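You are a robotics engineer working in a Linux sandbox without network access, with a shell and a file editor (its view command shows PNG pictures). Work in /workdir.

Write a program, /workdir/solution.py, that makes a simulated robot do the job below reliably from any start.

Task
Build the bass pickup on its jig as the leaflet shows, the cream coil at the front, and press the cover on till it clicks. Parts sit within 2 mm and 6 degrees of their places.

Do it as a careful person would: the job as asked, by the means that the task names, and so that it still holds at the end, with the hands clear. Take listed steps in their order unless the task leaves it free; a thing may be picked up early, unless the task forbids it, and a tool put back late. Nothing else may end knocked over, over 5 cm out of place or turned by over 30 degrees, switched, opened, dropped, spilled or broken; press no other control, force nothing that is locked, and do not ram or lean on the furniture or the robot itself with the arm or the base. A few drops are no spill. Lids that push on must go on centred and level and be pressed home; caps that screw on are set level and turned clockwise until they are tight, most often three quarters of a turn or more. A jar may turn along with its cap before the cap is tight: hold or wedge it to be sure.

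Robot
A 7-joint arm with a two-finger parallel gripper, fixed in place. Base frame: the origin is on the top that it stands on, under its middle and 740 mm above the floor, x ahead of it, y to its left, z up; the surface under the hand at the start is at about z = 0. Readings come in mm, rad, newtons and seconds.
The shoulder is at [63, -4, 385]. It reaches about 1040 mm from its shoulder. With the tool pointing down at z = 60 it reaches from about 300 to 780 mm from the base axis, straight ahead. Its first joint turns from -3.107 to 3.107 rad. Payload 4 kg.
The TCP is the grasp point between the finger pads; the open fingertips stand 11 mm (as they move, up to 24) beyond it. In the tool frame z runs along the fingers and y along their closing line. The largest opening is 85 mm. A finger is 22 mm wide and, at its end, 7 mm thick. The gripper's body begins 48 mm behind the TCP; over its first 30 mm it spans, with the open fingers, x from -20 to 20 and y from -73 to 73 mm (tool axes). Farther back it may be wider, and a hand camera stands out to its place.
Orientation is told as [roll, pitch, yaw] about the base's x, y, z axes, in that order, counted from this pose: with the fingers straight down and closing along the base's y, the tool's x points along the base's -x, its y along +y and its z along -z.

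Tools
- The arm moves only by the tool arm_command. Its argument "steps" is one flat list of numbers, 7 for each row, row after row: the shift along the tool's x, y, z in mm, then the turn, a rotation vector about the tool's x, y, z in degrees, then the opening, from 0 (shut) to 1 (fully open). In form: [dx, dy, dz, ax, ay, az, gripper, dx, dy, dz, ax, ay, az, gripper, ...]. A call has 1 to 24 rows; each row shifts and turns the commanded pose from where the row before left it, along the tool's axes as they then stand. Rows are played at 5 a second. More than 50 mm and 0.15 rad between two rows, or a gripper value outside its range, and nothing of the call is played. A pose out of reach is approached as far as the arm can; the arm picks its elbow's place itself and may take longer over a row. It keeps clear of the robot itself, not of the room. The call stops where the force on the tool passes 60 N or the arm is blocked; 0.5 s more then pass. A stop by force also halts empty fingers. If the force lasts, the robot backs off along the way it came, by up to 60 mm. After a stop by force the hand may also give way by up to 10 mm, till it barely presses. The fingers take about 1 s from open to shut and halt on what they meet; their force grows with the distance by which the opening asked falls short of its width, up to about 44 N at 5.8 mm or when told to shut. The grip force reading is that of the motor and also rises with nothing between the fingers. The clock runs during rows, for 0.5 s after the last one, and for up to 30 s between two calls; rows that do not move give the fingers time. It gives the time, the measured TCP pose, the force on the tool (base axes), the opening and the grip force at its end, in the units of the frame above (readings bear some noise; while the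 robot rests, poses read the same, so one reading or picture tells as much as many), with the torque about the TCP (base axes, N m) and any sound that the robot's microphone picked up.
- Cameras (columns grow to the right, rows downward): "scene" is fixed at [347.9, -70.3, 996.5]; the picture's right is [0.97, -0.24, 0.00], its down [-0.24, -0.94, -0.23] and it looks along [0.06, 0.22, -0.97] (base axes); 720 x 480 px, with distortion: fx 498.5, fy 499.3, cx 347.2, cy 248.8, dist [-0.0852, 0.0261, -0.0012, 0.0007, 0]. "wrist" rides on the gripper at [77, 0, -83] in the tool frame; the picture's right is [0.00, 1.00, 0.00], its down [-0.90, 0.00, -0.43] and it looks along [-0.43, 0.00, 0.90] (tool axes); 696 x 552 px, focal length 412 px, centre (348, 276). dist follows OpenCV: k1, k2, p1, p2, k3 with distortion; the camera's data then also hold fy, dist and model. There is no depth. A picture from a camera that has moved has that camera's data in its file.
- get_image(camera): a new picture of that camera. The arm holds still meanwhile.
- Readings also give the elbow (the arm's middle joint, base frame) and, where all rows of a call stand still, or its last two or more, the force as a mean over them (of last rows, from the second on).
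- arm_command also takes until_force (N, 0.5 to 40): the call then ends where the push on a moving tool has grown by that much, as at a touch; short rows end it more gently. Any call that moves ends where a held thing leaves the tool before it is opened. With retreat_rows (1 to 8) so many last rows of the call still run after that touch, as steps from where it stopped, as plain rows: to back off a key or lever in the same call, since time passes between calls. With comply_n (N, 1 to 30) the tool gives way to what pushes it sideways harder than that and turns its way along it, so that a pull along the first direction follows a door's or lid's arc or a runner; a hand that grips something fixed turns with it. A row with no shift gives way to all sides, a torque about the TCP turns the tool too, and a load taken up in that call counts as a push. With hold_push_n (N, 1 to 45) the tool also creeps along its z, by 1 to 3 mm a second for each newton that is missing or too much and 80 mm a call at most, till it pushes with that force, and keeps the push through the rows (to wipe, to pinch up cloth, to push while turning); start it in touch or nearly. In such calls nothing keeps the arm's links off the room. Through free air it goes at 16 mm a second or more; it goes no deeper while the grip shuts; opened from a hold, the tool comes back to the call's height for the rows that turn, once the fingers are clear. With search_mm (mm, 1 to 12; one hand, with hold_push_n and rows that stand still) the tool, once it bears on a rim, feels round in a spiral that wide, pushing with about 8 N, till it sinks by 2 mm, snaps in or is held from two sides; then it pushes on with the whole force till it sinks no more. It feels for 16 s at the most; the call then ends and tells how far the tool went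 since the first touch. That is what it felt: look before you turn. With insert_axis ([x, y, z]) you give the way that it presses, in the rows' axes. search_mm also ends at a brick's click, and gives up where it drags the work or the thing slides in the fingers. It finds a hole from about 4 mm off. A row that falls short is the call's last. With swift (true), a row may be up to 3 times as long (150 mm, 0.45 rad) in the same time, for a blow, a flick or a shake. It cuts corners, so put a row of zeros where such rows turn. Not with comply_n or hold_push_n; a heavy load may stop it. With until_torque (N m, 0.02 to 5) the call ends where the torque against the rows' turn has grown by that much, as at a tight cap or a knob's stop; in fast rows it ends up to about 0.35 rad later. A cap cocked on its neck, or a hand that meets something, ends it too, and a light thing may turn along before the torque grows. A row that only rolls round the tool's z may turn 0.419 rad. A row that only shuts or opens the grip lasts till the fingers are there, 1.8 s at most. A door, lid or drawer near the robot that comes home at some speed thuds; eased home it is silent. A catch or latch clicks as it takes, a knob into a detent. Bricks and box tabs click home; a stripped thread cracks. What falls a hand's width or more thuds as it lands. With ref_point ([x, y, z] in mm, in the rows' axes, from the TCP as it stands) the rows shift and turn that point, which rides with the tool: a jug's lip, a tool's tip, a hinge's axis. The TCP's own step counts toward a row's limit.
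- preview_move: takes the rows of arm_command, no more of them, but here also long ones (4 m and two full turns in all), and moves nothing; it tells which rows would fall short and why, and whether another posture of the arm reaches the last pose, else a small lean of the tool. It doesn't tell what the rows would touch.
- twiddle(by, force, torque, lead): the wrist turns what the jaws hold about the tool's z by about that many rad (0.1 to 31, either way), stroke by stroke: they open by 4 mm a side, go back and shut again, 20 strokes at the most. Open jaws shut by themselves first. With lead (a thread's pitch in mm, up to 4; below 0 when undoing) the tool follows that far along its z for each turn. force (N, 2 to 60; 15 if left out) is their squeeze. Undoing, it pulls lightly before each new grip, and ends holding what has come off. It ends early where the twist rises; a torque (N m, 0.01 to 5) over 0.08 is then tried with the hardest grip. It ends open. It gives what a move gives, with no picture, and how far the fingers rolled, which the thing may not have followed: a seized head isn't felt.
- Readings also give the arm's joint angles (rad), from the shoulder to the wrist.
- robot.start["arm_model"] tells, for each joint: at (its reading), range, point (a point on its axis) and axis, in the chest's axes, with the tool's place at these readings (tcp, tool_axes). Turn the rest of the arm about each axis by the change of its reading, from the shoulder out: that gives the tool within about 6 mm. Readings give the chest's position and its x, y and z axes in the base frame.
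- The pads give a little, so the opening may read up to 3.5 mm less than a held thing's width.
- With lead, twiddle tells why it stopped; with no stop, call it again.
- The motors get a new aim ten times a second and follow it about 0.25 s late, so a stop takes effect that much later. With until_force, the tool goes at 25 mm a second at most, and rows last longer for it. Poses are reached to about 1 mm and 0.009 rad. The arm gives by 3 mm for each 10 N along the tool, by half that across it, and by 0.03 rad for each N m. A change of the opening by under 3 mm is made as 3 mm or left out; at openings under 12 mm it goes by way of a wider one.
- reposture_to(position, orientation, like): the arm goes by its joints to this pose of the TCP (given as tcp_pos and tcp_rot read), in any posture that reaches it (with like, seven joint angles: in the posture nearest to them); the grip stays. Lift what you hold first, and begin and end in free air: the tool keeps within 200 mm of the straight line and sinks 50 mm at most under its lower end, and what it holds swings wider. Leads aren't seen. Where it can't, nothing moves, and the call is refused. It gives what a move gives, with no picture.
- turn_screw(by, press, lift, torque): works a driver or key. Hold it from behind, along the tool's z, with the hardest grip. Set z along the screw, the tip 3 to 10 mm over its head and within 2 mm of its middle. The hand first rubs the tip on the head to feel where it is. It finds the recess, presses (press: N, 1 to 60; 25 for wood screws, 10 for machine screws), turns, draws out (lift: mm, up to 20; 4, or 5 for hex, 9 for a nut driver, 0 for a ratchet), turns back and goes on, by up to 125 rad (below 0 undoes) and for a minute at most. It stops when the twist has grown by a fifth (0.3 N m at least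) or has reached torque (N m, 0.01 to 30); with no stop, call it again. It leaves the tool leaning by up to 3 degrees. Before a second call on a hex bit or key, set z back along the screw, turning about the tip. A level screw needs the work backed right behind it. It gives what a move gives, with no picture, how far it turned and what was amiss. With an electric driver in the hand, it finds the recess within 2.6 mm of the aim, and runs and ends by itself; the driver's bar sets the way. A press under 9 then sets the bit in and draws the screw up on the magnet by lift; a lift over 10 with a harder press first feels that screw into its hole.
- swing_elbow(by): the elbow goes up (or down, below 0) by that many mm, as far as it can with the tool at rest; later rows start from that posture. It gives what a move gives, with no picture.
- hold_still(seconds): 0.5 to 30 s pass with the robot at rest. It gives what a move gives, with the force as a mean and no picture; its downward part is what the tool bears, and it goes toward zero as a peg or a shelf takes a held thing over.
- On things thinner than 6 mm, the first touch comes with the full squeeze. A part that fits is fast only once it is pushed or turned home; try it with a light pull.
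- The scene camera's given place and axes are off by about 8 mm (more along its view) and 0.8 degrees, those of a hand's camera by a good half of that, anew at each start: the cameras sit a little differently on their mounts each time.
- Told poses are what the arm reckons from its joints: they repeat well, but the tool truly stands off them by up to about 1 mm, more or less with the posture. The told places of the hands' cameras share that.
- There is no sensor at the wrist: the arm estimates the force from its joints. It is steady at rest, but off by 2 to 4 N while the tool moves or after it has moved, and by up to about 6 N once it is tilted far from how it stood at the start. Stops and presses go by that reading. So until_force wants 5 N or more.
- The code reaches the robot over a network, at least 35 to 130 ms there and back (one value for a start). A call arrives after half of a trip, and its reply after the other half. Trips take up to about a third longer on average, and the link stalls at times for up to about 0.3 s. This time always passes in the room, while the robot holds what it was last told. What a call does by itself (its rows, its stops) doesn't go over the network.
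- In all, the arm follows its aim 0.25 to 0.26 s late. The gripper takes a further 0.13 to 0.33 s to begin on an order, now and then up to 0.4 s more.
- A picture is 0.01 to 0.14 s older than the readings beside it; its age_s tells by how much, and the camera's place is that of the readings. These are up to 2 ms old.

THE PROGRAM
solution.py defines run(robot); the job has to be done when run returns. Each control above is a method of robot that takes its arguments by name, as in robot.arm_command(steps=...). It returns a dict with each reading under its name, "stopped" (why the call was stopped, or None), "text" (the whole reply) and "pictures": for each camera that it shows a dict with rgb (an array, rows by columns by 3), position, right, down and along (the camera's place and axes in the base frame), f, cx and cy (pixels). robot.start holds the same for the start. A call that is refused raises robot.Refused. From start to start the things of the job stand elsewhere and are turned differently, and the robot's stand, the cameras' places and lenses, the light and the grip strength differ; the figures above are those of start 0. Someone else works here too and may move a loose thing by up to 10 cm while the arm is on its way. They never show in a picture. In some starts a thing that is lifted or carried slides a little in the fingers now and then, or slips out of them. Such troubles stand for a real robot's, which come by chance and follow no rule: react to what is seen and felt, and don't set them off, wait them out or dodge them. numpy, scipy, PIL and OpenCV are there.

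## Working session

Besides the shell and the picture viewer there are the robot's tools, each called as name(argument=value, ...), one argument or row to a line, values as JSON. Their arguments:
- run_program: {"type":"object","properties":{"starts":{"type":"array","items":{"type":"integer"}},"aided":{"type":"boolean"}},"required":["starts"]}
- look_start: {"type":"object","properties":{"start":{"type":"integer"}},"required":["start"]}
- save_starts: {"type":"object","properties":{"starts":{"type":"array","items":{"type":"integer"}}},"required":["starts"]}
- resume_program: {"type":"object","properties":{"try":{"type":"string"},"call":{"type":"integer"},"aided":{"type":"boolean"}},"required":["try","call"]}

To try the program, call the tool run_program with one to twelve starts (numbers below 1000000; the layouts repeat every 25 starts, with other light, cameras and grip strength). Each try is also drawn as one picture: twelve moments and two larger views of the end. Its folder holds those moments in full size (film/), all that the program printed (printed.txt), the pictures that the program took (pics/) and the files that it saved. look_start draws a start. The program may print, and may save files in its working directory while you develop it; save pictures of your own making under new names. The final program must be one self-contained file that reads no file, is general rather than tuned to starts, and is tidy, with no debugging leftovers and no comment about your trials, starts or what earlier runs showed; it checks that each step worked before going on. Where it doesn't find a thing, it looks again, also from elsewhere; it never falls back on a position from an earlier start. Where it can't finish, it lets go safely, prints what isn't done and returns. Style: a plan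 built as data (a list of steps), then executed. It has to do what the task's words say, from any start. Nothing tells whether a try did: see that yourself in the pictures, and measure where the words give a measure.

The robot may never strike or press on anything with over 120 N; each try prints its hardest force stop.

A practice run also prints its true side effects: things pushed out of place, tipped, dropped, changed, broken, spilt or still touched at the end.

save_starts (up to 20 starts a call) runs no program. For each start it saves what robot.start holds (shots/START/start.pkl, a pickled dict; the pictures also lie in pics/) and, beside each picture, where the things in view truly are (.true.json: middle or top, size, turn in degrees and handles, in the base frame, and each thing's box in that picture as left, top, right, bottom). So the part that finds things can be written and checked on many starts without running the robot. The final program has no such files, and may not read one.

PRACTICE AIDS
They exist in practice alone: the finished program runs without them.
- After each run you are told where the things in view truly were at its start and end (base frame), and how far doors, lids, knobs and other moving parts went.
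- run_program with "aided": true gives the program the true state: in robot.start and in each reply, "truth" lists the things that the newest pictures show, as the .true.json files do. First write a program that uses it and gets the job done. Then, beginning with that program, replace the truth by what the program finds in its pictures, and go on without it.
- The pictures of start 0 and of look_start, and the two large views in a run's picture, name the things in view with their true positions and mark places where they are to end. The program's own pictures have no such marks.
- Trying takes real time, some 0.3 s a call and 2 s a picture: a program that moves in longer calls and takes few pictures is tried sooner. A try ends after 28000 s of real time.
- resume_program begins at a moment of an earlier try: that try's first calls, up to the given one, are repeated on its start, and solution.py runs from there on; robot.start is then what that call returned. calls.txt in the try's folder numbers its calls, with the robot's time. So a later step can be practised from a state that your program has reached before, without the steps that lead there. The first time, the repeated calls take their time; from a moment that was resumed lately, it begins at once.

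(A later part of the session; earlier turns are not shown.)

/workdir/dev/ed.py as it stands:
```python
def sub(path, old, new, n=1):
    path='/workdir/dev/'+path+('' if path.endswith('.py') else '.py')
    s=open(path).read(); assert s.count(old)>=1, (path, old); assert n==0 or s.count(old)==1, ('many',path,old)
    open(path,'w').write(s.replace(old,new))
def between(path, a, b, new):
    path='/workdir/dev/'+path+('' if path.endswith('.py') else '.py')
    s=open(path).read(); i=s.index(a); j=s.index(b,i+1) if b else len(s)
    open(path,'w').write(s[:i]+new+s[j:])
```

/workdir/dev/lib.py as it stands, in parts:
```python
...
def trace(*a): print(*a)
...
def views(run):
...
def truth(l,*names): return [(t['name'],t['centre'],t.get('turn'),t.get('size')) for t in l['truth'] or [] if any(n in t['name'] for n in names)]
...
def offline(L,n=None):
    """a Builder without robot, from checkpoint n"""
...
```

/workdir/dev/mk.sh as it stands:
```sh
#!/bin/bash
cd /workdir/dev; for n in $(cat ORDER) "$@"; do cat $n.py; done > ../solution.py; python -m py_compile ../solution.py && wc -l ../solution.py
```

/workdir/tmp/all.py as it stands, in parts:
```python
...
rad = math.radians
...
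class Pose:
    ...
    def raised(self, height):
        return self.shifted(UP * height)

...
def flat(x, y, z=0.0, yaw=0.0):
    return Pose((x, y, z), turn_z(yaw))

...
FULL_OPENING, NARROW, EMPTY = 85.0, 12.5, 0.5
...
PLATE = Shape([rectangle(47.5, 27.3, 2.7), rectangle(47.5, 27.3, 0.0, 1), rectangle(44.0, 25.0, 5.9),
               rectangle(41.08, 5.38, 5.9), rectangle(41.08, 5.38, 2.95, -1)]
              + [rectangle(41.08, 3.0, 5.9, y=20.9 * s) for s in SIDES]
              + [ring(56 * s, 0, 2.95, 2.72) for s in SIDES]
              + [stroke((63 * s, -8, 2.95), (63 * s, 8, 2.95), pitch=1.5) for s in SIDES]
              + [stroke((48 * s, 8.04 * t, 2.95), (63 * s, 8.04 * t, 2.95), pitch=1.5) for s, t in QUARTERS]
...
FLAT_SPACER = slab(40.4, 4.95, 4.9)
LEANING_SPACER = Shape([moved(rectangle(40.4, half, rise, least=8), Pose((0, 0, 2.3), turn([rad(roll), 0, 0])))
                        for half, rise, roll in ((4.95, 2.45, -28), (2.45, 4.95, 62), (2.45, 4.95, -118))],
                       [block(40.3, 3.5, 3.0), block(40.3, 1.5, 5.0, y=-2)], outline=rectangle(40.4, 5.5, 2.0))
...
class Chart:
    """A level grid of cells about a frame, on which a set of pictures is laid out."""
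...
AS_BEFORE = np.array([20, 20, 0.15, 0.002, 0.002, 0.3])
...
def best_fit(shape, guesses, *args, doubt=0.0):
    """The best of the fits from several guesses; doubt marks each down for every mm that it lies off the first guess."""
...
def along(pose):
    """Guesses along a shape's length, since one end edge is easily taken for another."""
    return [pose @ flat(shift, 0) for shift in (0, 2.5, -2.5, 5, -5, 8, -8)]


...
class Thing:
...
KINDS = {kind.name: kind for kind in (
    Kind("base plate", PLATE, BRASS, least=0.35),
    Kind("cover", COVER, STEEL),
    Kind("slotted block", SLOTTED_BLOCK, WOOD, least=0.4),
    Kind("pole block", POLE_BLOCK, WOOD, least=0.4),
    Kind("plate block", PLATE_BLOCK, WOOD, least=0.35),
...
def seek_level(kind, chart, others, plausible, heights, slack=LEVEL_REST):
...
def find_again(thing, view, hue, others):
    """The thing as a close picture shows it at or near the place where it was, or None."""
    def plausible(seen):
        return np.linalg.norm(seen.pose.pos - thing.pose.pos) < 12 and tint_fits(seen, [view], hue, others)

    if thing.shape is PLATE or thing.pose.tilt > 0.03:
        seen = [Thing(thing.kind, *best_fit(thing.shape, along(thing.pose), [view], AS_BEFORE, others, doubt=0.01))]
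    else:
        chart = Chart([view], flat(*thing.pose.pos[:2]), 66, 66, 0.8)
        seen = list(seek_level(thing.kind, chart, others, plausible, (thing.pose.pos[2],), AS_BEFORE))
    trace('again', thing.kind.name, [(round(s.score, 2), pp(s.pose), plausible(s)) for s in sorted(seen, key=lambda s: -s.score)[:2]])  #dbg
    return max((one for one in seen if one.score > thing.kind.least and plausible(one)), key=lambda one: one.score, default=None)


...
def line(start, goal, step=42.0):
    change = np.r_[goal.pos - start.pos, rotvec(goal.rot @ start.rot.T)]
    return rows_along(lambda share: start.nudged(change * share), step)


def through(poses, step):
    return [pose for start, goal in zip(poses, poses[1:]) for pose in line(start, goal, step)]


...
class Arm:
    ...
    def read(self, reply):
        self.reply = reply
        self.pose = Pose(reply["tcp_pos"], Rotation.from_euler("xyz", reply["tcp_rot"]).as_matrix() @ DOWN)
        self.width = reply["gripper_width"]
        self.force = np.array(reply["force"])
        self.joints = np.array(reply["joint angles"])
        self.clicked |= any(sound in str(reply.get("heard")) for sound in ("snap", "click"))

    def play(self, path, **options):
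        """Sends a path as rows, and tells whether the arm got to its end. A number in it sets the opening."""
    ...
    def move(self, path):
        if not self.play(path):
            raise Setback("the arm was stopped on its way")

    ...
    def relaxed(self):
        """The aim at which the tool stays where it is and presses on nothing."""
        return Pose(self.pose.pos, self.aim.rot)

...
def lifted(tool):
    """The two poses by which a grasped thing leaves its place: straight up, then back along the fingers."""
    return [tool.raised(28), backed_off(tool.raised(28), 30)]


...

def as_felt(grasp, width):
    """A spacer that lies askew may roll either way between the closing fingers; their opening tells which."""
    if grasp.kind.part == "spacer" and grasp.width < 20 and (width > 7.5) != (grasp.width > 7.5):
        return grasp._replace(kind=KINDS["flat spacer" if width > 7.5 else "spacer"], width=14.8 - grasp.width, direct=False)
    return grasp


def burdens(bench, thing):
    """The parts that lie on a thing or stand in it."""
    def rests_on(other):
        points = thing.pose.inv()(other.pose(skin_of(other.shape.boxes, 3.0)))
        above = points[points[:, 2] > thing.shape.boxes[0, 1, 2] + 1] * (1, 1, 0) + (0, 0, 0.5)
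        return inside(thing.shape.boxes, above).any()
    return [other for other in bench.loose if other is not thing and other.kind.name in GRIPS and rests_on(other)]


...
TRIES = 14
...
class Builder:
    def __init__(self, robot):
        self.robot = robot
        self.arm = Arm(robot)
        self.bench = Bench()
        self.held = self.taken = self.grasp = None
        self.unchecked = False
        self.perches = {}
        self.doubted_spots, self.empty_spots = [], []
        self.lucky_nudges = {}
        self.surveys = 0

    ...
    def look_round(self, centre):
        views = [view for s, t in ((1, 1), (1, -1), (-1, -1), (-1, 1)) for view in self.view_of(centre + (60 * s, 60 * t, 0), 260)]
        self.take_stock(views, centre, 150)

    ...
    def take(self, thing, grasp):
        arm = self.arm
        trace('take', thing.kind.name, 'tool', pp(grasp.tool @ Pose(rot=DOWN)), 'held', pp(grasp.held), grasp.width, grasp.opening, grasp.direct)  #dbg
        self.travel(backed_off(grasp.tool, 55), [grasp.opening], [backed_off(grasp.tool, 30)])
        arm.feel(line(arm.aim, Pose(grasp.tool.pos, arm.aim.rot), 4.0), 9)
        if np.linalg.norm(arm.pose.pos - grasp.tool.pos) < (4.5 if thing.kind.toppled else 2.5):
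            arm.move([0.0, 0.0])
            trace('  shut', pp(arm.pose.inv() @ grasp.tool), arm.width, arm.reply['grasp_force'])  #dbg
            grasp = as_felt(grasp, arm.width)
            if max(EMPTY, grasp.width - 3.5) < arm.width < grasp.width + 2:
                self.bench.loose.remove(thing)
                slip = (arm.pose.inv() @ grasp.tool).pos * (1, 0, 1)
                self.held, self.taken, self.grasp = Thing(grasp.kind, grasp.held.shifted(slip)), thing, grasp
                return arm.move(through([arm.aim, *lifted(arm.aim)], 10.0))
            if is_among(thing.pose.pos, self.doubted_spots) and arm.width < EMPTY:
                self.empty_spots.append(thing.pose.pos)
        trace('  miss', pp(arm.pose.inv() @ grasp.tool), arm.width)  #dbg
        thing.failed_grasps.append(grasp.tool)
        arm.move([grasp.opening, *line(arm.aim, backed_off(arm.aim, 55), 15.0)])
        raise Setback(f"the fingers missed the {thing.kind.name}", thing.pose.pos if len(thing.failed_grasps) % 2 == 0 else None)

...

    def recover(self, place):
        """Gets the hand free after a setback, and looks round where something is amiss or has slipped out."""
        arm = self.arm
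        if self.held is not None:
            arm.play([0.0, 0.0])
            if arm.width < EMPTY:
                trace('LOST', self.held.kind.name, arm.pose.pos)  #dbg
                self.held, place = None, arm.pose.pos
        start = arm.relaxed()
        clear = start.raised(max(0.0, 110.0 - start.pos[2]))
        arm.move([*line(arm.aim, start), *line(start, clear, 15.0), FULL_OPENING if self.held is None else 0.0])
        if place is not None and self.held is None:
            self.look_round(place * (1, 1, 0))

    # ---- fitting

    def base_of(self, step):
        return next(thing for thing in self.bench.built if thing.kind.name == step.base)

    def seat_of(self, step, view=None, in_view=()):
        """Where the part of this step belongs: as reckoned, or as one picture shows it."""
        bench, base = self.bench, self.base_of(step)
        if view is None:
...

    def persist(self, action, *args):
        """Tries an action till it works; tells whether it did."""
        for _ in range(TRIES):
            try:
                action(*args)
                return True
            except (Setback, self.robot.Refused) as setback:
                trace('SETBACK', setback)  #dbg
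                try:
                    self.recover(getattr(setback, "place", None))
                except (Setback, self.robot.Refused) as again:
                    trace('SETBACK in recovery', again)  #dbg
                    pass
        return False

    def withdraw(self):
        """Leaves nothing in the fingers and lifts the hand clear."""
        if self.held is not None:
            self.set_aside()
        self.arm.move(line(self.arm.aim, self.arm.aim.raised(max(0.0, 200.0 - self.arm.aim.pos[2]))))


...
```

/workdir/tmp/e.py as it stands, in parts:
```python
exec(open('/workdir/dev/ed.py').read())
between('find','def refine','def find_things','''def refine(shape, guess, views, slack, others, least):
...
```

View /workdir/tmp/a.png

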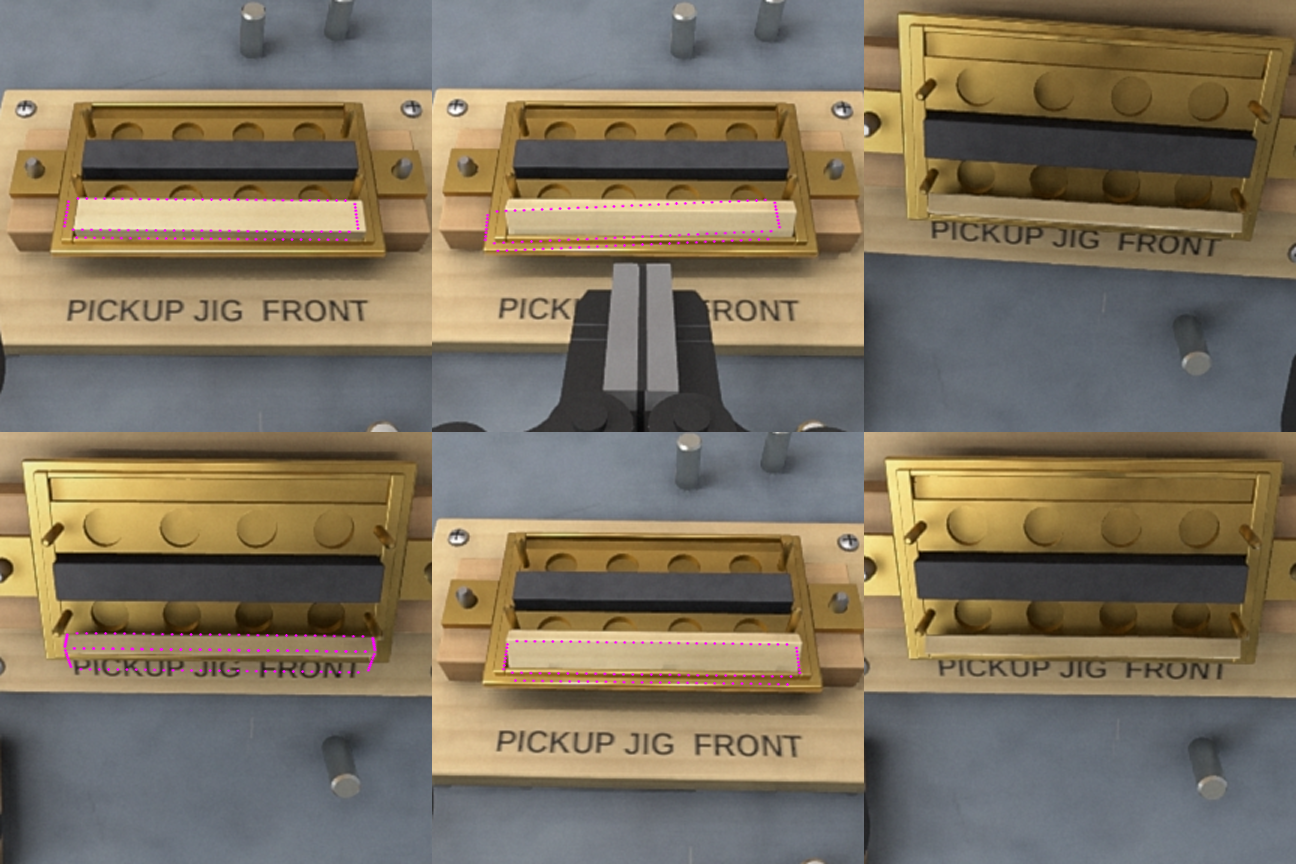

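```bash
cd /workdir && cat > tmp/ed1.py <<'E'
exec(open('/workdir/dev/ed.py').read())
between('grasp','def as_felt(','def burdens(','''def as_felt(grasp, width):
    """A spacer that lies askew may roll either way between the closing fingers; their opening tells which.

    One that leans is taken as flat, as it will lie when it is put down.
    """
    if grasp.kind.shape is LEANING_SPACER:
        return grasp._replace(kind=KINDS["flat spacer"], held=grasp.held @ flat(0, 0, -2.2))
    if grasp.kind.part == "spacer" and grasp.width < 20 and (width > 7.5) != (grasp.width > 7.5):
        return grasp._replace(kind=KINDS["flat spacer" if width > 7.5 else "spacer"], width=14.8 - grasp.width, direct=False)
    return grasp


''')
sub('job','''            arm.move([0.0, 0.0])
            trace('  shut\'''','''            shut = grasp.width - 8 if grasp.width > 20 else 0.0
            arm.move([shut, shut])
            trace('  shut\'''')
sub('job','return arm.move(through([arm.aim, *lifted(arm.aim)], 10.0))','return arm.move([0.0, *through([arm.aim, *lifted(arm.aim)], 10.0)])')
sub('job','and arm.width < EMPTY:\n                self.empty','and arm.width < shut + EMPTY:\n                self.empty')
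between('job','    def recover(self','    # ---- fitting','''    def recover(self):
        """Gets the hand free after a setback, and looks round where something is amiss or has slipped out."""
        arm = self.arm
        if self.held is not None:
            arm.play([0.0, 0.0])
            if arm.width < EMPTY:
                trace('LOST', self.held.kind.name, arm.pose.pos)  #dbg
                self.held, self.amiss = None, arm.pose.pos
        start = arm.relaxed()
        clear = start.raised(max(0.0, 110.0 - start.pos[2]))
        arm.move([*line(arm.aim, start), *line(start, clear, 15.0), FULL_OPENING if self.held is None else 0.0])
        if self.amiss is not None and self.held is None:
            self.look_round(self.amiss * (1, 1, 0))
            self.amiss = None

''')
between('job','    def persist(self','    def withdraw(','''    def attempt(self, action, *args):
        """Tells whether an action went through."""
        try:
            action(*args)
        except Setback as setback:
            trace('SETBACK', setback)  #dbg
            self.amiss = self.amiss if setback.place is None else setback.place
        except self.robot.Refused:
            import traceback; trace('SETBACK refused', traceback.format_exc()[-300:])  #dbg
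            self.arm.aim = self.arm.pose
        else:
            return True
        return False

    def persist(self, action, *args):
        """Tries an action till it works; tells whether it did."""
        for _ in range(TRIES):
            if self.attempt(action, *args):
                return True
            if not self.attempt(self.recover):
                self.attempt(self.recover)
        return False

''')
sub('job','self.held = self.taken = self.grasp = None','self.held = self.taken = self.grasp = self.amiss = None')
sub('find','''    if thing.shape is PLATE or thing.pose.tilt > 0.03:
        seen =''','''    if thing.shape in (FLAT_SPACER, LEANING_SPACER):
        seen = [Thing(thing.kind, *best_fit(thing.shape, along(thing.pose), [view], AS_BEFORE, others, (2.5, 1.5), doubt=0.04))]
    elif thing.shape is PLATE or thing.pose.tilt > 0.03:
        seen =''')
E
python tmp/ed1.py && dev/mk.sh && cat > tmp/t5.py <<'E'
exec(open('/workdir/dev/lib.py').read())
V,L=views('026'); b,step,s=offline(L); jig=L[0]['jig']
for i,k,p in ((4,'flat spacer',flat(210.9,-520.4,32.7,rad(-90.4))),(11,'leaning spacer',flat(207.3,-520.9,29.4,rad(-89.8))),(16,'leaning spacer',flat(208,-520.6,31.6,rad(90))),(25,'flat spacer',flat(210.7,-520,30.5,rad(-89.7))),(28,'flat spacer',flat(47,-482,.6,rad(118.8))),(28,'flat spacer',flat(43,-484,.6,rad(118.8))),(30,'flat spacer',flat(49.9,-480,.6,rad(118.8)))):
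    find_again(Thing(KINDS[k],p),V[i],b.bench.hue,b.bench.built[:3]); print('   ',truth(L[i],'spacer'))
E
python tmp/t5.py; grep -n "let_go\|aside\|  down" runs/026*/trace.txt | head
```

```text
1640 ../solution.py
again flat spacer [(np.float64(0.78), '(210.05 -520.27 32.68 | 0.00 0.00 -90.40)', np.True_)]
    [('maple spacer', [211.0, -520.0, 35.0], None, [81.0, 5.0, 10.0]), ('maple spacer', [321.0, -324.0, 14.0], None, [81.0, 5.0, 10.0])]
again leaning spacer [(np.float64(0.55), '(206.65 -520.23 29.41 | 0.00 0.00 -89.81)', np.False_)]
    [('maple spacer', [211.0, -521.0, 34.0], None, [81.0, 5.0, 10.0]), ('maple spacer', [321.0, -324.0, 14.0], None, [81.0, 5.0, 10.0])]
again leaning spacer [(np.float64(0.49), '(207.68 -521.05 31.62 | -0.01 -0.00 90.27)', np.False_)]
    [('maple spacer', [211.0, -521.0, 34.0], None, [81.0, 5.0, 10.0]), ('maple spacer', [321.0, -324.0, 14.0], None, [81.0, 5.0, 10.0])]
again flat spacer [(np.float64(0.37), '(209.98 -520.27 30.50 | 0.00 0.00 -89.66)', np.True_)]
    [('maple spacer', [211.0, -521.0, 34.0], None, [81.0, 5.0, 10.0]), ('maple spacer', [321.0, -324.0, 14.0], None, [81.0, 5.0, 10.0])]
again flat spacer [(np.float64(0.3), '(46.91 -481.76 0.58 | -0.00 -0.00 118.71)', np.False_)]
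    [('maple spacer', [43.0, -484.0, 3.0], None, [81.0, 5.0, 10.0]), ('maple spacer', [321.0, -324.0, 14.0], None, [81.0, 5.0, 10.0])]
again flat spacer [(np.float64(0.81), '(41.91 -484.53 0.56 | -0.01 0.00 118.57)', np.True_)]
    [('maple spacer', [43.0, -484.0, 3.0], None, [81.0, 5.0, 10.0]), ('maple spacer', [321.0, -324.0, 14.0], None, [81.0, 5.0, 10.0])]
again flat spacer [(np.float64(0.41), '(50.56 -480.35 0.57 | 0.00 0.00 118.67)', np.True_)]
    [('maple spacer', [49.0, -481.0, 3.0], None, [81.0, 5.0, 10.0]), ('maple spacer', [321.0, -324.0, 14.0], None, [81.0, 5.0, 10.0])]
92:aside None
93:  down [-0.24 -0.28  1.95] [-0.7  0.4  1.6]
101:aside None
102:  down [-0.33  0.01  3.78] [ 0.8 -0.4 -1.3]
140:aside (49.97 -480.08 0.69 | 0.00 0.00 118.80)
141:  down [-0.24 -0.12 -2.54] [0.  0.5 1.2]
148:aside (49.97 -480.08 0.69 | 0.00 0.00 118.80)
149:  down [-0.08 -0.43 -0.83] [-1.4  0.   3.5]
156:aside (29.99 -500.10 0.69 | 0.00 0.00 -93.43)
157:  down [ 0.45  0.04 -0.17] [-0.2 -0.3  0.9]
```

```bash
cd /workdir && cat > tmp/ed1.py <<'E'
exec(open('/workdir/dev/ed.py').read())
between('find','    if thing.shape in (FLAT_SPACER, LEANING_SPACER):\n        seen = [',"    trace('again'",'''    askew = thing.shape is PLATE or thing.pose.tilt > 0.03
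    seen = []
    if askew or thing.shape in (FLAT_SPACER, LEANING_SPACER):
        seen.append(Thing(thing.kind, *best_fit(thing.shape, along(thing.pose), [view], AS_BEFORE, others, doubt=0.01 if askew else 0.04)))
    if not askew:
        chart = Chart([view], flat(*thing.pose.pos[:2]), 66, 66, 0.8)
        seen += seek_level(thing.kind, chart, others, plausible, (thing.pose.pos[2],), AS_BEFORE)
''')
E
python tmp/ed1.py && dev/mk.sh && python tmp/t5.py | grep again
```

```text
1640 ../solution.py
again flat spacer [(np.float64(0.78), '(210.05 -520.35 32.68 | 0.00 0.00 -90.40)', np.True_), (np.float64(0.76), '(210.07 -518.05 32.68 | 0.00 0.00 89.60)', np.True_)]
again leaning spacer [(np.float64(0.56), '(206.65 -522.48 29.41 | 0.00 0.00 -89.83)', np.False_)]
again leaning spacer [(np.float64(0.57), '(206.22 -521.68 31.59 | 0.01 0.00 90.00)', np.False_)]
again flat spacer [(np.float64(0.5), '(207.55 -523.24 30.50 | 0.00 0.00 90.26)', np.True_), (np.float64(0.48), '(207.74 -523.28 30.51 | 0.00 0.00 88.12)', np.True_)]
again flat spacer [(np.float64(0.89), '(41.93 -484.52 0.52 | 0.00 0.00 118.57)', np.True_), (np.float64(0.3), '(46.91 -481.76 0.58 | -0.00 -0.00 118.71)', np.False_)]
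again flat spacer [(np.float64(0.89), '(41.93 -484.53 0.52 | 0.00 0.00 118.57)', np.True_), (np.float64(0.81), '(41.91 -484.54 0.56 | -0.01 0.00 118.57)', np.True_)]
again flat spacer [(np.float64(0.89), '(48.48 -481.49 0.52 | 0.00 0.00 118.68)', np.True_), (np.float64(0.82), '(48.46 -481.50 0.56 | -0.01 -0.00 118.68)', np.True_)]
```

run_program(
  starts=[50,77,53,56,57,58,60,62,63,64,74,59],
  aided=true,
)

```text
start 50: the program ran to its end; ended at 510 s after 256 calls; force stops 0; side effects: none; picture: runs/027_start50/film.png
truly, at the start (base frame, mm): pickup base plate middle [604.0, 163.0, 22.0], turned 151.0 degrees; ceramic bar middle [214.0, 81.0, 5.0], turned -139.0 degrees; maple spacer middle [143.0, 305.0, 14.0], turned 8.0 degrees; cream coil middle [494.0, 333.0, 6.0], turned 1.0 degrees; maple spacer middle [133.0, 372.0, 14.0], turned 8.0 degrees; black coil middle [389.0, 322.0, 6.0], turned 36.0 degrees; pole piece middle [257.0, 321.0, 12.0], turned 22.0 degrees; pole piece middle [291.0, 153.0, 12.0], turned 144.0 degrees; pole piece middle [364.0, 389.0, 12.0], turned 21.0 degrees; pole piece middle [342.0, 94.0, 12.0], turned -95.0 degrees; pole piece middle [273.0, 106.0, 12.0], turned -124.0 degrees; pole piece middle [310.0, 388.0, 12.0], turned -11.0 degrees; pole piece middle [473.0, 385.0, 12.0], turned -45.0 degrees; pole piece middle [302.0, 313.0, 12.0], turned 65.0 degrees; pickup cover middle [517.0, 271.0, 12.0], turned -9.0 degrees; plate block middle [535.0, 158.0, 8.0], turned 31.0 degrees
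truly, at the end (base frame, mm): pickup base plate middle [320.0, 230.0, 36.0], turned -180.0 degrees; ceramic bar middle [321.0, 231.0, 34.0], turned -180.0 degrees; cream coil middle [320.0, 218.0, 45.0], turned 0.0 degrees; black coil middle [320.0, 242.0, 45.0], turned 0.0 degrees; pole piece middle [330.0, 219.0, 41.0], turned 0.0 degrees; pole piece middle [292.0, 219.0, 41.0], turned 148.0 degrees; pole piece middle [329.0, 242.0, 41.0], turned -13.0 degrees; pole piece middle [292.0, 242.0, 41.0], turned -57.0 degrees; pole piece middle [349.0, 219.0, 41.0], turned -123.0 degrees; pole piece middle [311.0, 242.0, 41.0], turned -55.0 degrees; pole piece middle [349.0, 242.0, 41.0], turned 16.0 degrees; pole piece middle [311.0, 219.0, 41.0], turned 36.0 degrees; pickup cover middle [320.0, 230.0, 41.0], turned 0.0 degrees; pole block middle [144.0, 200.0, 8.0], turned 0.0 degrees; slotted block middle [138.0, 338.0, 6.0], turned 8.0 degrees; plate block middle [535.0, 158.0, 8.0], turned 31.0 degrees
The pickup is built.

start 77: the program ran to its end; ended at 612 s after 307 calls; force stops 0; side effects: none; picture: runs/027_start77/film.png
truly, at the start (base frame, mm): pickup base plate middle [13.0, -687.0, 18.0], turned 31.0 degrees; ceramic bar middle [101.0, -507.0, 5.0], turned 42.0 degrees; maple spacer middle [254.0, -335.0, 14.0], turned -81.0 degrees; cream coil middle [360.0, -708.0, 6.0], turned -131.0 degrees; maple spacer middle [321.0, -324.0, 14.0], turned -81.0 degrees; black coil middle [364.0, -543.0, 6.0], turned -97.0 degrees; pole piece middle [-4.0, -292.0, 12.0], turned 144.0 degrees; pole piece middle [256.0, -633.0, 12.0], turned -131.0 degrees; pole piece middle [149.0, -639.0, 12.0], turned 67.0 degrees; pole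 piece middle [308.0, -533.0, 12.0], turned -103.0 degrees; pole piece middle [162.0, -291.0, 5.0], turned -180.0 degrees; pole piece middle [389.0, -476.0, 12.0], turned -49.0 degrees; pole piece middle [318.0, -569.0, 12.0], turned -164.0 degrees; pole piece middle [155.0, -562.0, 12.0], turned 159.0 degrees; pickup cover middle [222.0, -746.0, 12.0], turned -70.0 degrees; pole block middle [132.0, -376.0, 8.0], turned -97.0 degrees
truly, at the end (base frame, mm): pickup base plate middle [230.0, -520.0, 36.0], turned 90.0 degrees; ceramic bar middle [230.0, -521.0, 34.0], turned 90.0 degrees; cream coil middle [218.0, -521.0, 45.0], turned -90.0 degrees; maple spacer middle [251.0, -521.0, 34.0], turned -90.0 degrees; black coil middle [242.0, -520.0, 45.0], turned -90.0 degrees; pole piece middle [241.0, -530.0, 41.0], turned -178.0 degrees; pole piece middle [218.0, -549.0, 41.0], turned -118.0 degrees; pole piece middle [241.0, -492.0, 41.0], turned 85.0 degrees; pole piece middle [218.0, -492.0, 41.0], turned -100.0 degrees; pole piece middle [242.0, -549.0, 41.0], turned -127.0 degrees; pole piece middle [241.0, -511.0, 41.0], turned -49.0 degrees; pole piece middle [218.0, -530.0, 41.0], turned -160.0 degrees; pole piece middle [218.0, -511.0, 41.0], turned 173.0 degrees; pickup cover middle [230.0, -520.0, 41.0], turned -90.0 degrees; pole block middle [132.0, -376.0, 8.0], turned -97.0 degrees; slotted block middle [287.0, -330.0, 6.0], turned -81.0 degrees
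The pickup is built.

start 53: the program ran to its end; ended at 616 s after 297 calls; force stops 0; side effects: none; picture: runs/027_start53/film.png
truly, at the start (base frame, mm): pickup base plate middle [152.0, -593.0, 22.0], turned 176.0 degrees; maple spacer middle [263.0, -151.0, 14.0], turned -90.0 degrees; cream coil middle [388.0, -510.0, 6.0], turned -110.0 degrees; maple spacer middle [331.0, -152.0, 14.0], turned -90.0 degrees; black coil middle [311.0, -381.0, 6.0], turned -84.0 degrees; pole piece middle [395.0, -362.0, 12.0], turned 149.0 degrees; pole piece middle [310.0, -261.0, 12.0], turned -8.0 degrees; pole piece middle [329.0, -307.0, 12.0], turned 154.0 degrees; pole piece middle [360.0, -235.0, 12.0], turned -133.0 degrees; pole piece middle [374.0, -323.0, 12.0], turned 30.0 degrees; pole piece middle [82.0, -207.0, 12.0], turned -117.0 degrees; pole piece middle [123.0, -298.0, 12.0], turned 86.0 degrees; pole piece middle [241.0, -505.0, 12.0], turned 157.0 degrees; pickup cover middle [300.0, -530.0, 12.0], turned -84.0 degrees; plate block middle [170.0, -535.0, 8.0], turned -70.0 degrees; leaflet middle [546.0, -361.0, 133.0], turned -95.0 degrees
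truly, at the end (base frame, mm): pickup base plate middle [230.0, -320.0, 36.0], turned 90.0 degrees; ceramic bar middle [231.0, -321.0, 34.0], turned 90.0 degrees; cream coil middle [218.0, -320.0, 45.0], turned -90.0 degrees; maple spacer middle [251.0, -321.0, 34.0], turned -90.0 degrees; black coil middle [242.0, -320.0, 45.0], turned -90.0 degrees; pole piece middle [242.0, -311.0, 41.0], turned 132.0 degrees; pole piece middle [218.0, -292.0, 41.0], turned -26.0 degrees; pole piece middle [219.0, -310.0, 41.0], turned 146.0 degrees; pole piece middle [242.0, -292.0, 41.0], turned -156.0 degrees; pole piece middle [218.0, -348.0, 41.0], turned 17.0 degrees; pole piece middle [242.0, -348.0, 41.0], turned -96.0 degrees; pole piece middle [219.0, -329.0, 41.0], turned 101.0 degrees; pole piece middle [242.0, -330.0, 41.0], turned 176.0 degrees; pickup cover middle [230.0, -320.0, 41.0], turned -90.0 degrees; pole block middle [200.0, -144.0, 8.0], turned -90.0 degrees; slotted block middle [297.0, -152.0, 6.0], turned -91.0 degrees
The pickup is built.

start 56: the program ran to its end; ended at 516 s after 258 calls; force stops 0; side effects: none; picture: runs/027_start56/film.png
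truly, at the start (base frame, mm): pickup base plate middle [548.0, -458.0, 26.0], turned 176.0 degrees; ceramic bar middle [477.0, -351.0, 5.0], turned 7.0 degrees; maple spacer middle [519.0, -120.0, 14.0], turned -42.0 degrees; cream coil middle [863.0, -378.0, 6.0], turned 114.0 degrees; maple spacer middle [564.0, -69.0, 14.0], turned -42.0 degrees; black coil middle [645.0, -198.0, 6.0], turned -37.0 degrees; pole piece middle [728.0, -204.0, 12.0], turned -154.0 degrees; pole piece middle [439.0, -314.0, 12.0], turned 138.0 degrees; pole piece middle [817.0, -289.0, 12.0], turned 105.0 degrees; pole piece middle [497.0, -277.0, 12.0], turned -173.0 degrees; pole piece middle [465.0, -120.0, 12.0], turned 163.0 degrees; pole piece middle [641.0, -140.0, 12.0], turned 35.0 degrees; pole piece middle [682.0, -357.0, 12.0], turned 111.0 degrees; pole piece middle [701.0, -256.0, 12.0], turned 31.0 degrees; pickup cover middle [746.0, -401.0, 12.0], turned -43.0 degrees; slotted block middle [542.0, -95.0, 6.0], turned -42.0 degrees
truly, at the end (base frame, mm): pickup base plate middle [601.0, -276.0, 36.0], turned 135.0 degrees; ceramic bar middle [601.0, -276.0, 34.0], turned -45.0 degrees; cream coil middle [593.0, -284.0, 45.0], turned 135.0 degrees; black coil middle [610.0, -268.0, 45.0], turned -45.0 degrees; pole piece middle [590.0, -248.0, 41.0], turned -148.0 degrees; pole piece middle [603.0, -261.0, 41.0], turned 168.0 degrees; pole piece middle [630.0, -288.0, 41.0], turned 109.0 degrees; pole piece middle [586.0, -277.0, 41.0], turned -166.0 degrees; pole piece middle [616.0, -275.0, 41.0], turned 125.0 degrees; pole piece middle [613.0, -304.0, 41.0], turned 29.0 degrees; pole piece middle [599.0, -291.0, 41.0], turned 131.0 degrees; pole piece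 middle [573.0, -264.0, 41.0], turned 38.0 degrees; pickup cover middle [601.0, -276.0, 41.0], turned -45.0 degrees; pole block middle [455.0, -173.0, 8.0], turned -45.0 degrees; slotted block middle [542.0, -95.0, 6.0], turned -42.0 degrees; plate block middle [584.0, -461.0, 8.0], turned -12.0 degrees
The pickup is built.

start 57: the program ran to its end; ended at 568 s after 284 calls; force stops 0; side effects: none; picture: runs/027_start57/film.png
truly, at the start (base frame, mm): pickup base plate middle [481.0, 100.0, 10.0], turned -145.0 degrees; ceramic bar middle [249.0, 107.0, 5.0], turned 101.0 degrees; maple spacer middle [148.0, 286.0, 14.0], turned 0.0 degrees; cream coil middle [484.0, 394.0, 6.0], turned 0.0 degrees; maple spacer middle [148.0, 354.0, 14.0], turned 0.0 degrees; black coil middle [393.0, 343.0, 6.0], turned -111.0 degrees; pole piece middle [378.0, 156.0, 12.0], turned 157.0 degrees; pole piece middle [324.0, 293.0, 12.0], turned -98.0 degrees; pole piece middle [184.0, 111.0, 12.0], turned -122.0 degrees; pole piece middle [275.0, 381.0, 12.0], turned -31.0 degrees; pole piece middle [203.0, 387.0, 12.0], turned 54.0 degrees; pole piece middle [259.0, 328.0, 12.0], turned -103.0 degrees; pole piece middle [310.0, 393.0, 12.0], turned -63.0 degrees; pickup cover middle [512.0, 309.0, 12.0], turned 10.0 degrees; leaflet middle [369.0, 549.0, 133.0], turned -5.0 degrees; slotted block middle [148.0, 320.0, 6.0], turned 0.0 degrees
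truly, at the end (base frame, mm): pickup base plate middle [320.0, 230.0, 36.0], turned 180.0 degrees; ceramic bar middle [321.0, 231.0, 34.0], turned 0.0 degrees; cream coil middle [320.0, 218.0, 45.0], turned 0.0 degrees; black coil middle [320.0, 242.0, 45.0], turned 179.0 degrees; pole piece middle [311.0, 219.0, 41.0], turned 144.0 degrees; pole piece middle [292.0, 219.0, 41.0], turned -165.0 degrees; pole piece middle [311.0, 242.0, 41.0], turned -121.0 degrees; pole piece middle [349.0, 219.0, 41.0], turned -62.0 degrees; pole piece middle [349.0, 242.0, 41.0], turned 170.0 degrees; pole piece middle [330.0, 242.0, 41.0], turned 9.0 degrees; pole piece middle [330.0, 219.0, 41.0], turned -144.0 degrees; pole piece middle [292.0, 242.0, 41.0], turned -63.0 degrees; pickup cover middle [320.0, 230.0, 41.0], turned 0.0 degrees; pole block middle [144.0, 200.0, 8.0], turned 0.0 degrees; plate block middle [495.0, 180.0, 8.0], turned 0.0 degrees; slotted block middle [148.0, 320.0, 6.0], turned 0.0 degrees
The pickup is built.

start 58: the program ran to its end; ended at 552 s after 256 calls; force stops 0; side effects: none; picture: runs/027_start58/film.png
truly, at the start (base frame, mm): pickup base plate middle [683.0, -529.0, 18.0], turned 38.0 degrees; ceramic bar middle [593.0, -161.0, 5.0], turned 44.0 degrees; maple spacer middle [513.0, -88.0, 14.0], turned -57.0 degrees; cream coil middle [762.0, -272.0, 6.0], turned -70.0 degrees; maple spacer middle [570.0, -51.0, 14.0], turned -57.0 degrees; black coil middle [693.0, -208.0, 6.0], turned 78.0 degrees; pole piece middle [628.0, -174.0, 12.0], turned 3.0 degrees; pole piece middle [619.0, -411.0, 12.0], turned 159.0 degrees; pole piece middle [684.0, -132.0, 12.0], turned -118.0 degrees; pole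 piece middle [459.0, -310.0, 12.0], turned -61.0 degrees; pole piece middle [510.0, -407.0, 12.0], turned -45.0 degrees; pole piece middle [450.0, -351.0, 12.0], turned -85.0 degrees; pole piece middle [330.0, -308.0, 12.0], turned -46.0 degrees; pole piece middle [430.0, -291.0, 12.0], turned -7.0 degrees; pickup cover middle [757.0, -387.0, 12.0], turned -43.0 degrees; slotted block middle [542.0, -69.0, 6.0], turned -57.0 degrees
truly, at the end (base frame, mm): pickup base plate middle [601.0, -276.0, 36.0], turned 135.0 degrees; ceramic bar middle [602.0, -276.0, 34.0], turned -45.0 degrees; cream coil middle [592.0, -284.0, 45.0], turned -45.0 degrees; black coil middle [609.0, -268.0, 45.0], turned 135.0 degrees; pole piece middle [573.0, -264.0, 41.0], turned 11.0 degrees; pole piece middle [586.0, -278.0, 41.0], turned 177.0 degrees; pole piece middle [589.0, -248.0, 41.0], turned -113.0 degrees; pole piece middle [599.0, -291.0, 41.0], turned -30.0 degrees; pole piece middle [613.0, -304.0, 41.0], turned -20.0 degrees; pole piece middle [602.0, -261.0, 41.0], turned -59.0 degrees; pole piece middle [629.0, -288.0, 41.0], turned -5.0 degrees; pole piece middle [616.0, -274.0, 41.0], turned 16.0 degrees; pickup cover middle [601.0, -276.0, 41.0], turned -45.0 degrees; pole block middle [455.0, -173.0, 8.0], turned -45.0 degrees; slotted block middle [541.0, -70.0, 6.0], turned -57.0 degrees; leaflet middle [851.0, -102.0, 133.0], turned -41.0 degrees
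The pickup is built.

start 60: the program ran to its end; ended at 490 s after 246 calls; force stops 0; side effects: none; picture: runs/027_start60/film.png
truly, at the start (base frame, mm): pickup base plate middle [537.0, -445.0, 10.0], turned 74.0 degrees; ceramic bar middle [553.0, -65.0, 14.0], turned -31.0 degrees; maple spacer middle [535.0, -94.0, 14.0], turned -31.0 degrees; cream coil middle [805.0, -240.0, 6.0], turned -28.0 degrees; maple spacer middle [570.0, -36.0, 14.0], turned -31.0 degrees; black coil middle [669.0, -165.0, 6.0], turned -29.0 degrees; pole piece middle [501.0, -325.0, 12.0], turned -175.0 degrees; pole piece middle [380.0, -256.0, 12.0], turned 174.0 degrees; pole piece middle [448.0, -365.0, 12.0], turned -143.0 degrees; pole piece middle [728.0, -240.0, 12.0], turned 27.0 degrees; pole piece middle [503.0, -283.0, 12.0], turned 41.0 degrees; pole piece middle [681.0, -272.0, 12.0], turned -41.0 degrees; pole piece middle [480.0, 21.0, 12.0], turned -8.0 degrees; pole piece middle [480.0, -352.0, 12.0], turned 27.0 degrees; pickup cover middle [767.0, -377.0, 12.0], turned -38.0 degrees; pole block middle [455.0, -173.0, 8.0], turned -45.0 degrees
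truly, at the end (base frame, mm): pickup base plate middle [601.0, -276.0, 36.0], turned 135.0 degrees; ceramic bar middle [601.0, -277.0, 34.0], turned -45.0 degrees; cream coil middle [593.0, -285.0, 45.0], turned -45.0 degrees; black coil middle [609.0, -268.0, 45.0], turned -45.0 degrees; pole piece middle [600.0, -291.0, 41.0], turned -148.0 degrees; pole piece middle [616.0, -274.0, 41.0], turned -162.0 degrees; pole piece middle [603.0, -261.0, 41.0], turned -113.0 degrees; pole piece middle [613.0, -305.0, 41.0], turned 37.0 degrees; pole piece middle [586.0, -278.0, 41.0], turned 68.0 degrees; pole piece middle [573.0, -264.0, 41.0], turned -92.0 degrees; pole piece middle [629.0, -288.0, 41.0], turned -33.0 degrees; pole piece middle [589.0, -248.0, 41.0], turned 49.0 degrees; pickup cover middle [601.0, -276.0, 41.0], turned -45.0 degrees; plate block middle [629.0, -407.0, 8.0], turned -29.0 degrees; pole block middle [455.0, -173.0, 8.0], turned -45.0 degrees; slotted block middle [553.0, -66.0, 6.0], turned -31.0 degrees
The pickup is built.

start 62: the program ran to its end; ended at 834 s after 409 calls; force stops 0; side effects: none; picture: runs/027_start62/film.png
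truly, at the start (base frame, mm): pickup base plate middle [723.0, -547.0, 10.0], turned -156.0 degrees; ceramic bar middle [664.0, -138.0, 5.0], turned -29.0 degrees; maple spacer middle [505.0, -104.0, 14.0], turned -55.0 degrees; cream coil middle [817.0, -290.0, 6.0], turned -48.0 degrees; maple spacer middle [560.0, -65.0, 14.0], turned -55.0 degrees; black coil middle [700.0, -249.0, 6.0], turned -45.0 degrees; pole piece middle [613.0, -410.0, 12.0], turned -106.0 degrees; pole piece middle [488.0, -338.0, 12.0], turned -23.0 degrees; pole piece middle [453.0, -346.0, 12.0], turned -168.0 degrees; pole piece middle [561.0, -347.0, 12.0], turned 41.0 degrees; pole piece middle [651.0, -197.0, 12.0], turned 142.0 degrees; pole piece middle [516.0, -390.0, 12.0], turned 168.0 degrees; pole piece middle [558.0, -397.0, 12.0], turned -100.0 degrees; pole piece middle [602.0, -164.0, 12.0], turned -12.0 degrees; pickup cover middle [737.0, -380.0, 12.0], turned -33.0 degrees; leaflet middle [434.0, 278.0, 133.0], turned -45.0 degrees
truly, at the end (base frame, mm): pickup base plate middle [601.0, -276.0, 36.0], turned -45.0 degrees; ceramic bar middle [602.0, -276.0, 34.0], turned -45.0 degrees; cream coil middle [593.0, -284.0, 45.0], turned -45.0 degrees; maple spacer middle [587.0, -291.0, 34.0], turned -45.0 degrees; black coil middle [609.0, -268.0, 45.0], turned -45.0 degrees; pole piece middle [590.0, -247.0, 41.0], turned -78.0 degrees; pole piece middle [613.0, -304.0, 41.0], turned -7.0 degrees; pole piece middle [616.0, -274.0, 41.0], turned -135.0 degrees; pole piece middle [630.0, -288.0, 41.0], turned 58.0 degrees; pole piece middle [573.0, -264.0, 41.0], turned 153.0 degrees; pole piece middle [603.0, -261.0, 41.0], turned -164.0 degrees; pole piece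 middle [600.0, -291.0, 41.0], turned -68.0 degrees; pole piece middle [586.0, -277.0, 41.0], turned -5.0 degrees; pickup cover middle [601.0, -276.0, 41.0], turned -45.0 degrees; pole block middle [455.0, -173.0, 8.0], turned -45.0 degrees; slotted block middle [533.0, -85.0, 6.0], turned -55.0 degrees
The pickup is built.

start 63: the program ran to its end; ended at 711 s after 350 calls; force stops 0; side effects: none; picture: runs/027_start63/film.png
truly, at the start (base frame, mm): pickup base plate middle [581.0, -469.0, 10.0], turned -89.0 degrees; ceramic bar middle [442.0, -294.0, 5.0], turned -29.0 degrees; maple spacer middle [508.0, -97.0, 14.0], turned -47.0 degrees; cream coil middle [756.0, -286.0, 6.0], turned -45.0 degrees; maple spacer middle [558.0, -50.0, 14.0], turned -47.0 degrees; black coil middle [599.0, -138.0, 6.0], turned -151.0 degrees; pole piece middle [377.0, -198.0, 12.0], turned 50.0 degrees; pole piece middle [454.0, -93.0, 12.0], turned 76.0 degrees; pole piece middle [377.0, -288.0, 12.0], turned 59.0 degrees; pole piece middle [459.0, -255.0, 12.0], turned -151.0 degrees; pole piece middle [687.0, -213.0, 12.0], turned -53.0 degrees; pole piece middle [658.0, -188.0, 12.0], turned -14.0 degrees; pole piece middle [528.0, -344.0, 12.0], turned 104.0 degrees; pole piece middle [710.0, -192.0, 12.0], turned 78.0 degrees; pickup cover middle [722.0, -387.0, 12.0], turned -59.0 degrees; thumb screw middle [323.0, -104.0, 20.0], turned -45.0 degrees
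truly, at the end (base frame, mm): pickup base plate middle [601.0, -276.0, 36.0], turned -45.0 degrees; ceramic bar middle [602.0, -276.0, 34.0], turned -45.0 degrees; cream coil middle [593.0, -284.0, 45.0], turned -45.0 degrees; black coil middle [609.0, -268.0, 45.0], turned 135.0 degrees; pole piece middle [630.0, -288.0, 41.0], turned 63.0 degrees; pole piece middle [616.0, -274.0, 41.0], turned 33.0 degrees; pole piece middle [603.0, -261.0, 41.0], turned 88.0 degrees; pole piece middle [589.0, -247.0, 41.0], turned 164.0 degrees; pole piece middle [600.0, -291.0, 41.0], turned -55.0 degrees; pole piece middle [586.0, -277.0, 41.0], turned -1.0 degrees; pole piece middle [573.0, -264.0, 41.0], turned 133.0 degrees; pole piece middle [613.0, -304.0, 41.0], turned 87.0 degrees; pickup cover middle [601.0, -276.0, 41.0], turned -45.0 degrees; pole block middle [455.0, -173.0, 8.0], turned -45.0 degrees; slotted block middle [533.0, -73.0, 6.0], turned -47.0 degrees; plate block middle [701.0, -477.0, 8.0], turned -41.0 degrees
The pickup is built.

start 64: the program ran to its end; ended at 544 s after 270 calls; force stops 0; side effects: none; picture: runs/027_start64/film.png
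truly, at the start (base frame, mm): pickup base plate middle [601.0, -437.0, 10.0], turned 47.0 degrees; ceramic bar middle [506.0, -393.0, 5.0], turned -117.0 degrees; maple spacer middle [567.0, -128.0, 14.0], turned -33.0 degrees; cream coil middle [876.0, -329.0, 6.0], turned 87.0 degrees; maple spacer middle [604.0, -71.0, 14.0], turned -33.0 degrees; black coil middle [717.0, -201.0, 6.0], turned -117.0 degrees; pole piece middle [461.0, -360.0, 12.0], turned 78.0 degrees; pole piece middle [417.0, -272.0, 12.0], turned -107.0 degrees; pole piece middle [497.0, -300.0, 12.0], turned 104.0 degrees; pole piece middle [349.0, -246.0, 12.0], turned 149.0 degrees; pole piece middle [775.0, -303.0, 12.0], turned -99.0 degrees; pole piece middle [627.0, -184.0, 12.0], turned -27.0 degrees; pole piece middle [670.0, -161.0, 12.0], turned -91.0 degrees; pole piece middle [559.0, -358.0, 12.0], turned -79.0 degrees; pickup cover middle [765.0, -395.0, 12.0], turned -50.0 degrees
truly, at the end (base frame, mm): pickup base plate middle [637.0, -311.0, 36.0], turned -45.0 degrees; ceramic bar middle [637.0, -311.0, 34.0], turned -45.0 degrees; cream coil middle [628.0, -320.0, 45.0], turned 135.0 degrees; black coil middle [645.0, -303.0, 45.0], turned 135.0 degrees; pole piece middle [638.0, -297.0, 41.0], turned 108.0 degrees; pole piece middle [652.0, -310.0, 41.0], turned -80.0 degrees; pole piece middle [635.0, -326.0, 41.0], turned 145.0 degrees; pole piece middle [665.0, -323.0, 41.0], turned -150.0 degrees; pole piece middle [649.0, -340.0, 41.0], turned -123.0 degrees; pole piece middle [622.0, -313.0, 41.0], turned -32.0 degrees; pole piece middle [625.0, -283.0, 41.0], turned -97.0 degrees; pole piece middle [608.0, -300.0, 41.0], turned -52.0 degrees; pickup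 cover middle [637.0, -311.0, 41.0], turned -45.0 degrees; pole block middle [491.0, -208.0, 8.0], turned -45.0 degrees; slotted block middle [585.0, -99.0, 6.0], turned -33.0 degrees; plate block middle [725.0, -470.0, 8.0], turned -45.0 degrees
The pickup is built.

start 74: the program ran to its end; ended at 489 s after 244 calls; force stops 0; side effects: none; picture: runs/027_start74/film.png
truly, at the start (base frame, mm): pickup base plate middle [641.0, -496.0, 10.0], turned 156.0 degrees; ceramic bar middle [706.0, -192.0, 5.0], turned -127.0 degrees; maple spacer middle [519.0, -115.0, 14.0], turned -45.0 degrees; cream coil middle [811.0, -336.0, 6.0], turned -39.0 degrees; maple spacer middle [567.0, -66.0, 14.0], turned -45.0 degrees; black coil middle [635.0, -181.0, 6.0], turned -163.0 degrees; pole piece middle [639.0, -84.0, 12.0], turned -127.0 degrees; pole piece middle [697.0, -263.0, 12.0], turned -87.0 degrees; pole piece middle [290.0, -205.0, 12.0], turned -172.0 degrees; pole piece middle [571.0, -172.0, 12.0], turned 72.0 degrees; pole piece middle [603.0, -152.0, 12.0], turned -80.0 degrees; pole piece middle [524.0, 13.0, 12.0], turned 131.0 degrees; pole piece middle [756.0, -206.0, 12.0], turned -39.0 degrees; pole piece middle [580.0, -384.0, 12.0], turned 50.0 degrees; pickup cover middle [755.0, -368.0, 12.0], turned -51.0 degrees; slotted block middle [543.0, -91.0, 6.0], turned -45.0 degrees
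truly, at the end (base frame, mm): pickup base plate middle [601.0, -276.0, 36.0], turned 135.0 degrees; ceramic bar middle [602.0, -276.0, 34.0], turned 135.0 degrees; cream coil middle [593.0, -284.0, 45.0], turned -45.0 degrees; black coil middle [610.0, -267.0, 45.0], turned 135.0 degrees; pole piece middle [603.0, -261.0, 41.0], turned -145.0 degrees; pole piece middle [573.0, -264.0, 41.0], turned -79.0 degrees; pole piece middle [630.0, -288.0, 41.0], turned -146.0 degrees; pole piece middle [587.0, -278.0, 41.0], turned 111.0 degrees; pole piece middle [613.0, -304.0, 41.0], turned -68.0 degrees; pole piece middle [616.0, -274.0, 41.0], turned 106.0 degrees; pole piece middle [590.0, -247.0, 41.0], turned -35.0 degrees; pole piece middle [600.0, -291.0, 41.0], turned 78.0 degrees; pickup cover middle [601.0, -276.0, 41.0], turned -45.0 degrees; pole block middle [455.0, -173.0, 8.0], turned -45.0 degrees; slotted block middle [543.0, -91.0, 6.0], turned -45.0 degrees; plate block middle [689.0, -435.0, 8.0], turned -45.0 degrees
The pickup is built.

start 59: the program ran to its end; ended at 889 s after 389 calls; force stops 0; side effects: none; picture: runs/027_start59/film.png
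truly, at the start (base frame, mm): pickup base plate middle [359.0, 99.0, 10.0], turned 180.0 degrees; ceramic bar middle [317.0, 51.0, 5.0], turned 7.0 degrees; maple spacer middle [134.0, 290.0, 14.0], turned 1.0 degrees; cream coil middle [450.0, 337.0, 6.0], turned -13.0 degrees; maple spacer middle [132.0, 358.0, 14.0], turned 1.0 degrees; black coil middle [365.0, 347.0, 6.0], turned -75.0 degrees; pole piece middle [284.0, 397.0, 12.0], turned 38.0 degrees; pole piece middle [152.0, 325.0, 21.0], turned 65.0 degrees; pole piece middle [302.0, 366.0, 12.0], turned -47.0 degrees; pole piece middle [438.0, 232.0, 12.0], turned 142.0 degrees; pole piece middle [466.0, 385.0, 12.0], turned -102.0 degrees; pole piece middle [138.0, 264.0, 12.0], turned -81.0 degrees; pole piece middle [460.0, 335.0, 12.0], turned -42.0 degrees; pole piece middle [215.0, 327.0, 12.0], turned -135.0 degrees; pickup cover middle [527.0, 241.0, 12.0], turned 0.0 degrees; leaflet middle [342.0, 530.0, 133.0], turned 2.0 degrees
truly, at the end (base frame, mm): pickup base plate middle [350.0, 146.0, 10.0], turned -166.0 degrees; ceramic bar middle [317.0, 51.0, 5.0], turned 7.0 degrees; maple spacer middle [134.0, 290.0, 14.0], turned 1.0 degrees; cream coil middle [450.0, 337.0, 6.0], turned -13.0 degrees; maple spacer middle [132.0, 358.0, 14.0], turned 1.0 degrees; black coil middle [365.0, 347.0, 6.0], turned -75.0 degrees; pole piece middle [152.0, 325.0, 21.0], turned 65.0 degrees; pole piece middle [302.0, 366.0, 12.0], turned -47.0 degrees; pole piece middle [438.0, 232.0, 12.0], turned 142.0 degrees; pole piece middle [466.0, 385.0, 12.0], turned -102.0 degrees; pole piece middle [460.0, 335.0, 12.0], turned -42.0 degrees; pole piece middle [215.0, 327.0, 12.0], turned -135.0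 degrees; pickup cover middle [527.0, 241.0, 12.0], turned 0.0 degrees; plate block middle [495.0, 180.0, 8.0], turned 0.0 degrees; leaflet middle [342.0, 530.0, 133.0], turned 2.0 degrees
Not done: base plate onto the jig's pins; ceramic bar into the middle channel; spacer into the front channel; spacer into the back channel; cream coil onto the front posts; black coil onto the back posts; pole piece into hole 1 of the cream coil; pole piece into hole 2 of the cream coil; pole piece into hole 3 of the cream coil; pole piece into hole 4 of the cream coil; pole piece into hole 1 of the black coil; pole piece into hole 2 of the black coil; pole piece into hole 3 of the black coil; pole piece into hole 4 of the black coil; cover on till it clicks
```

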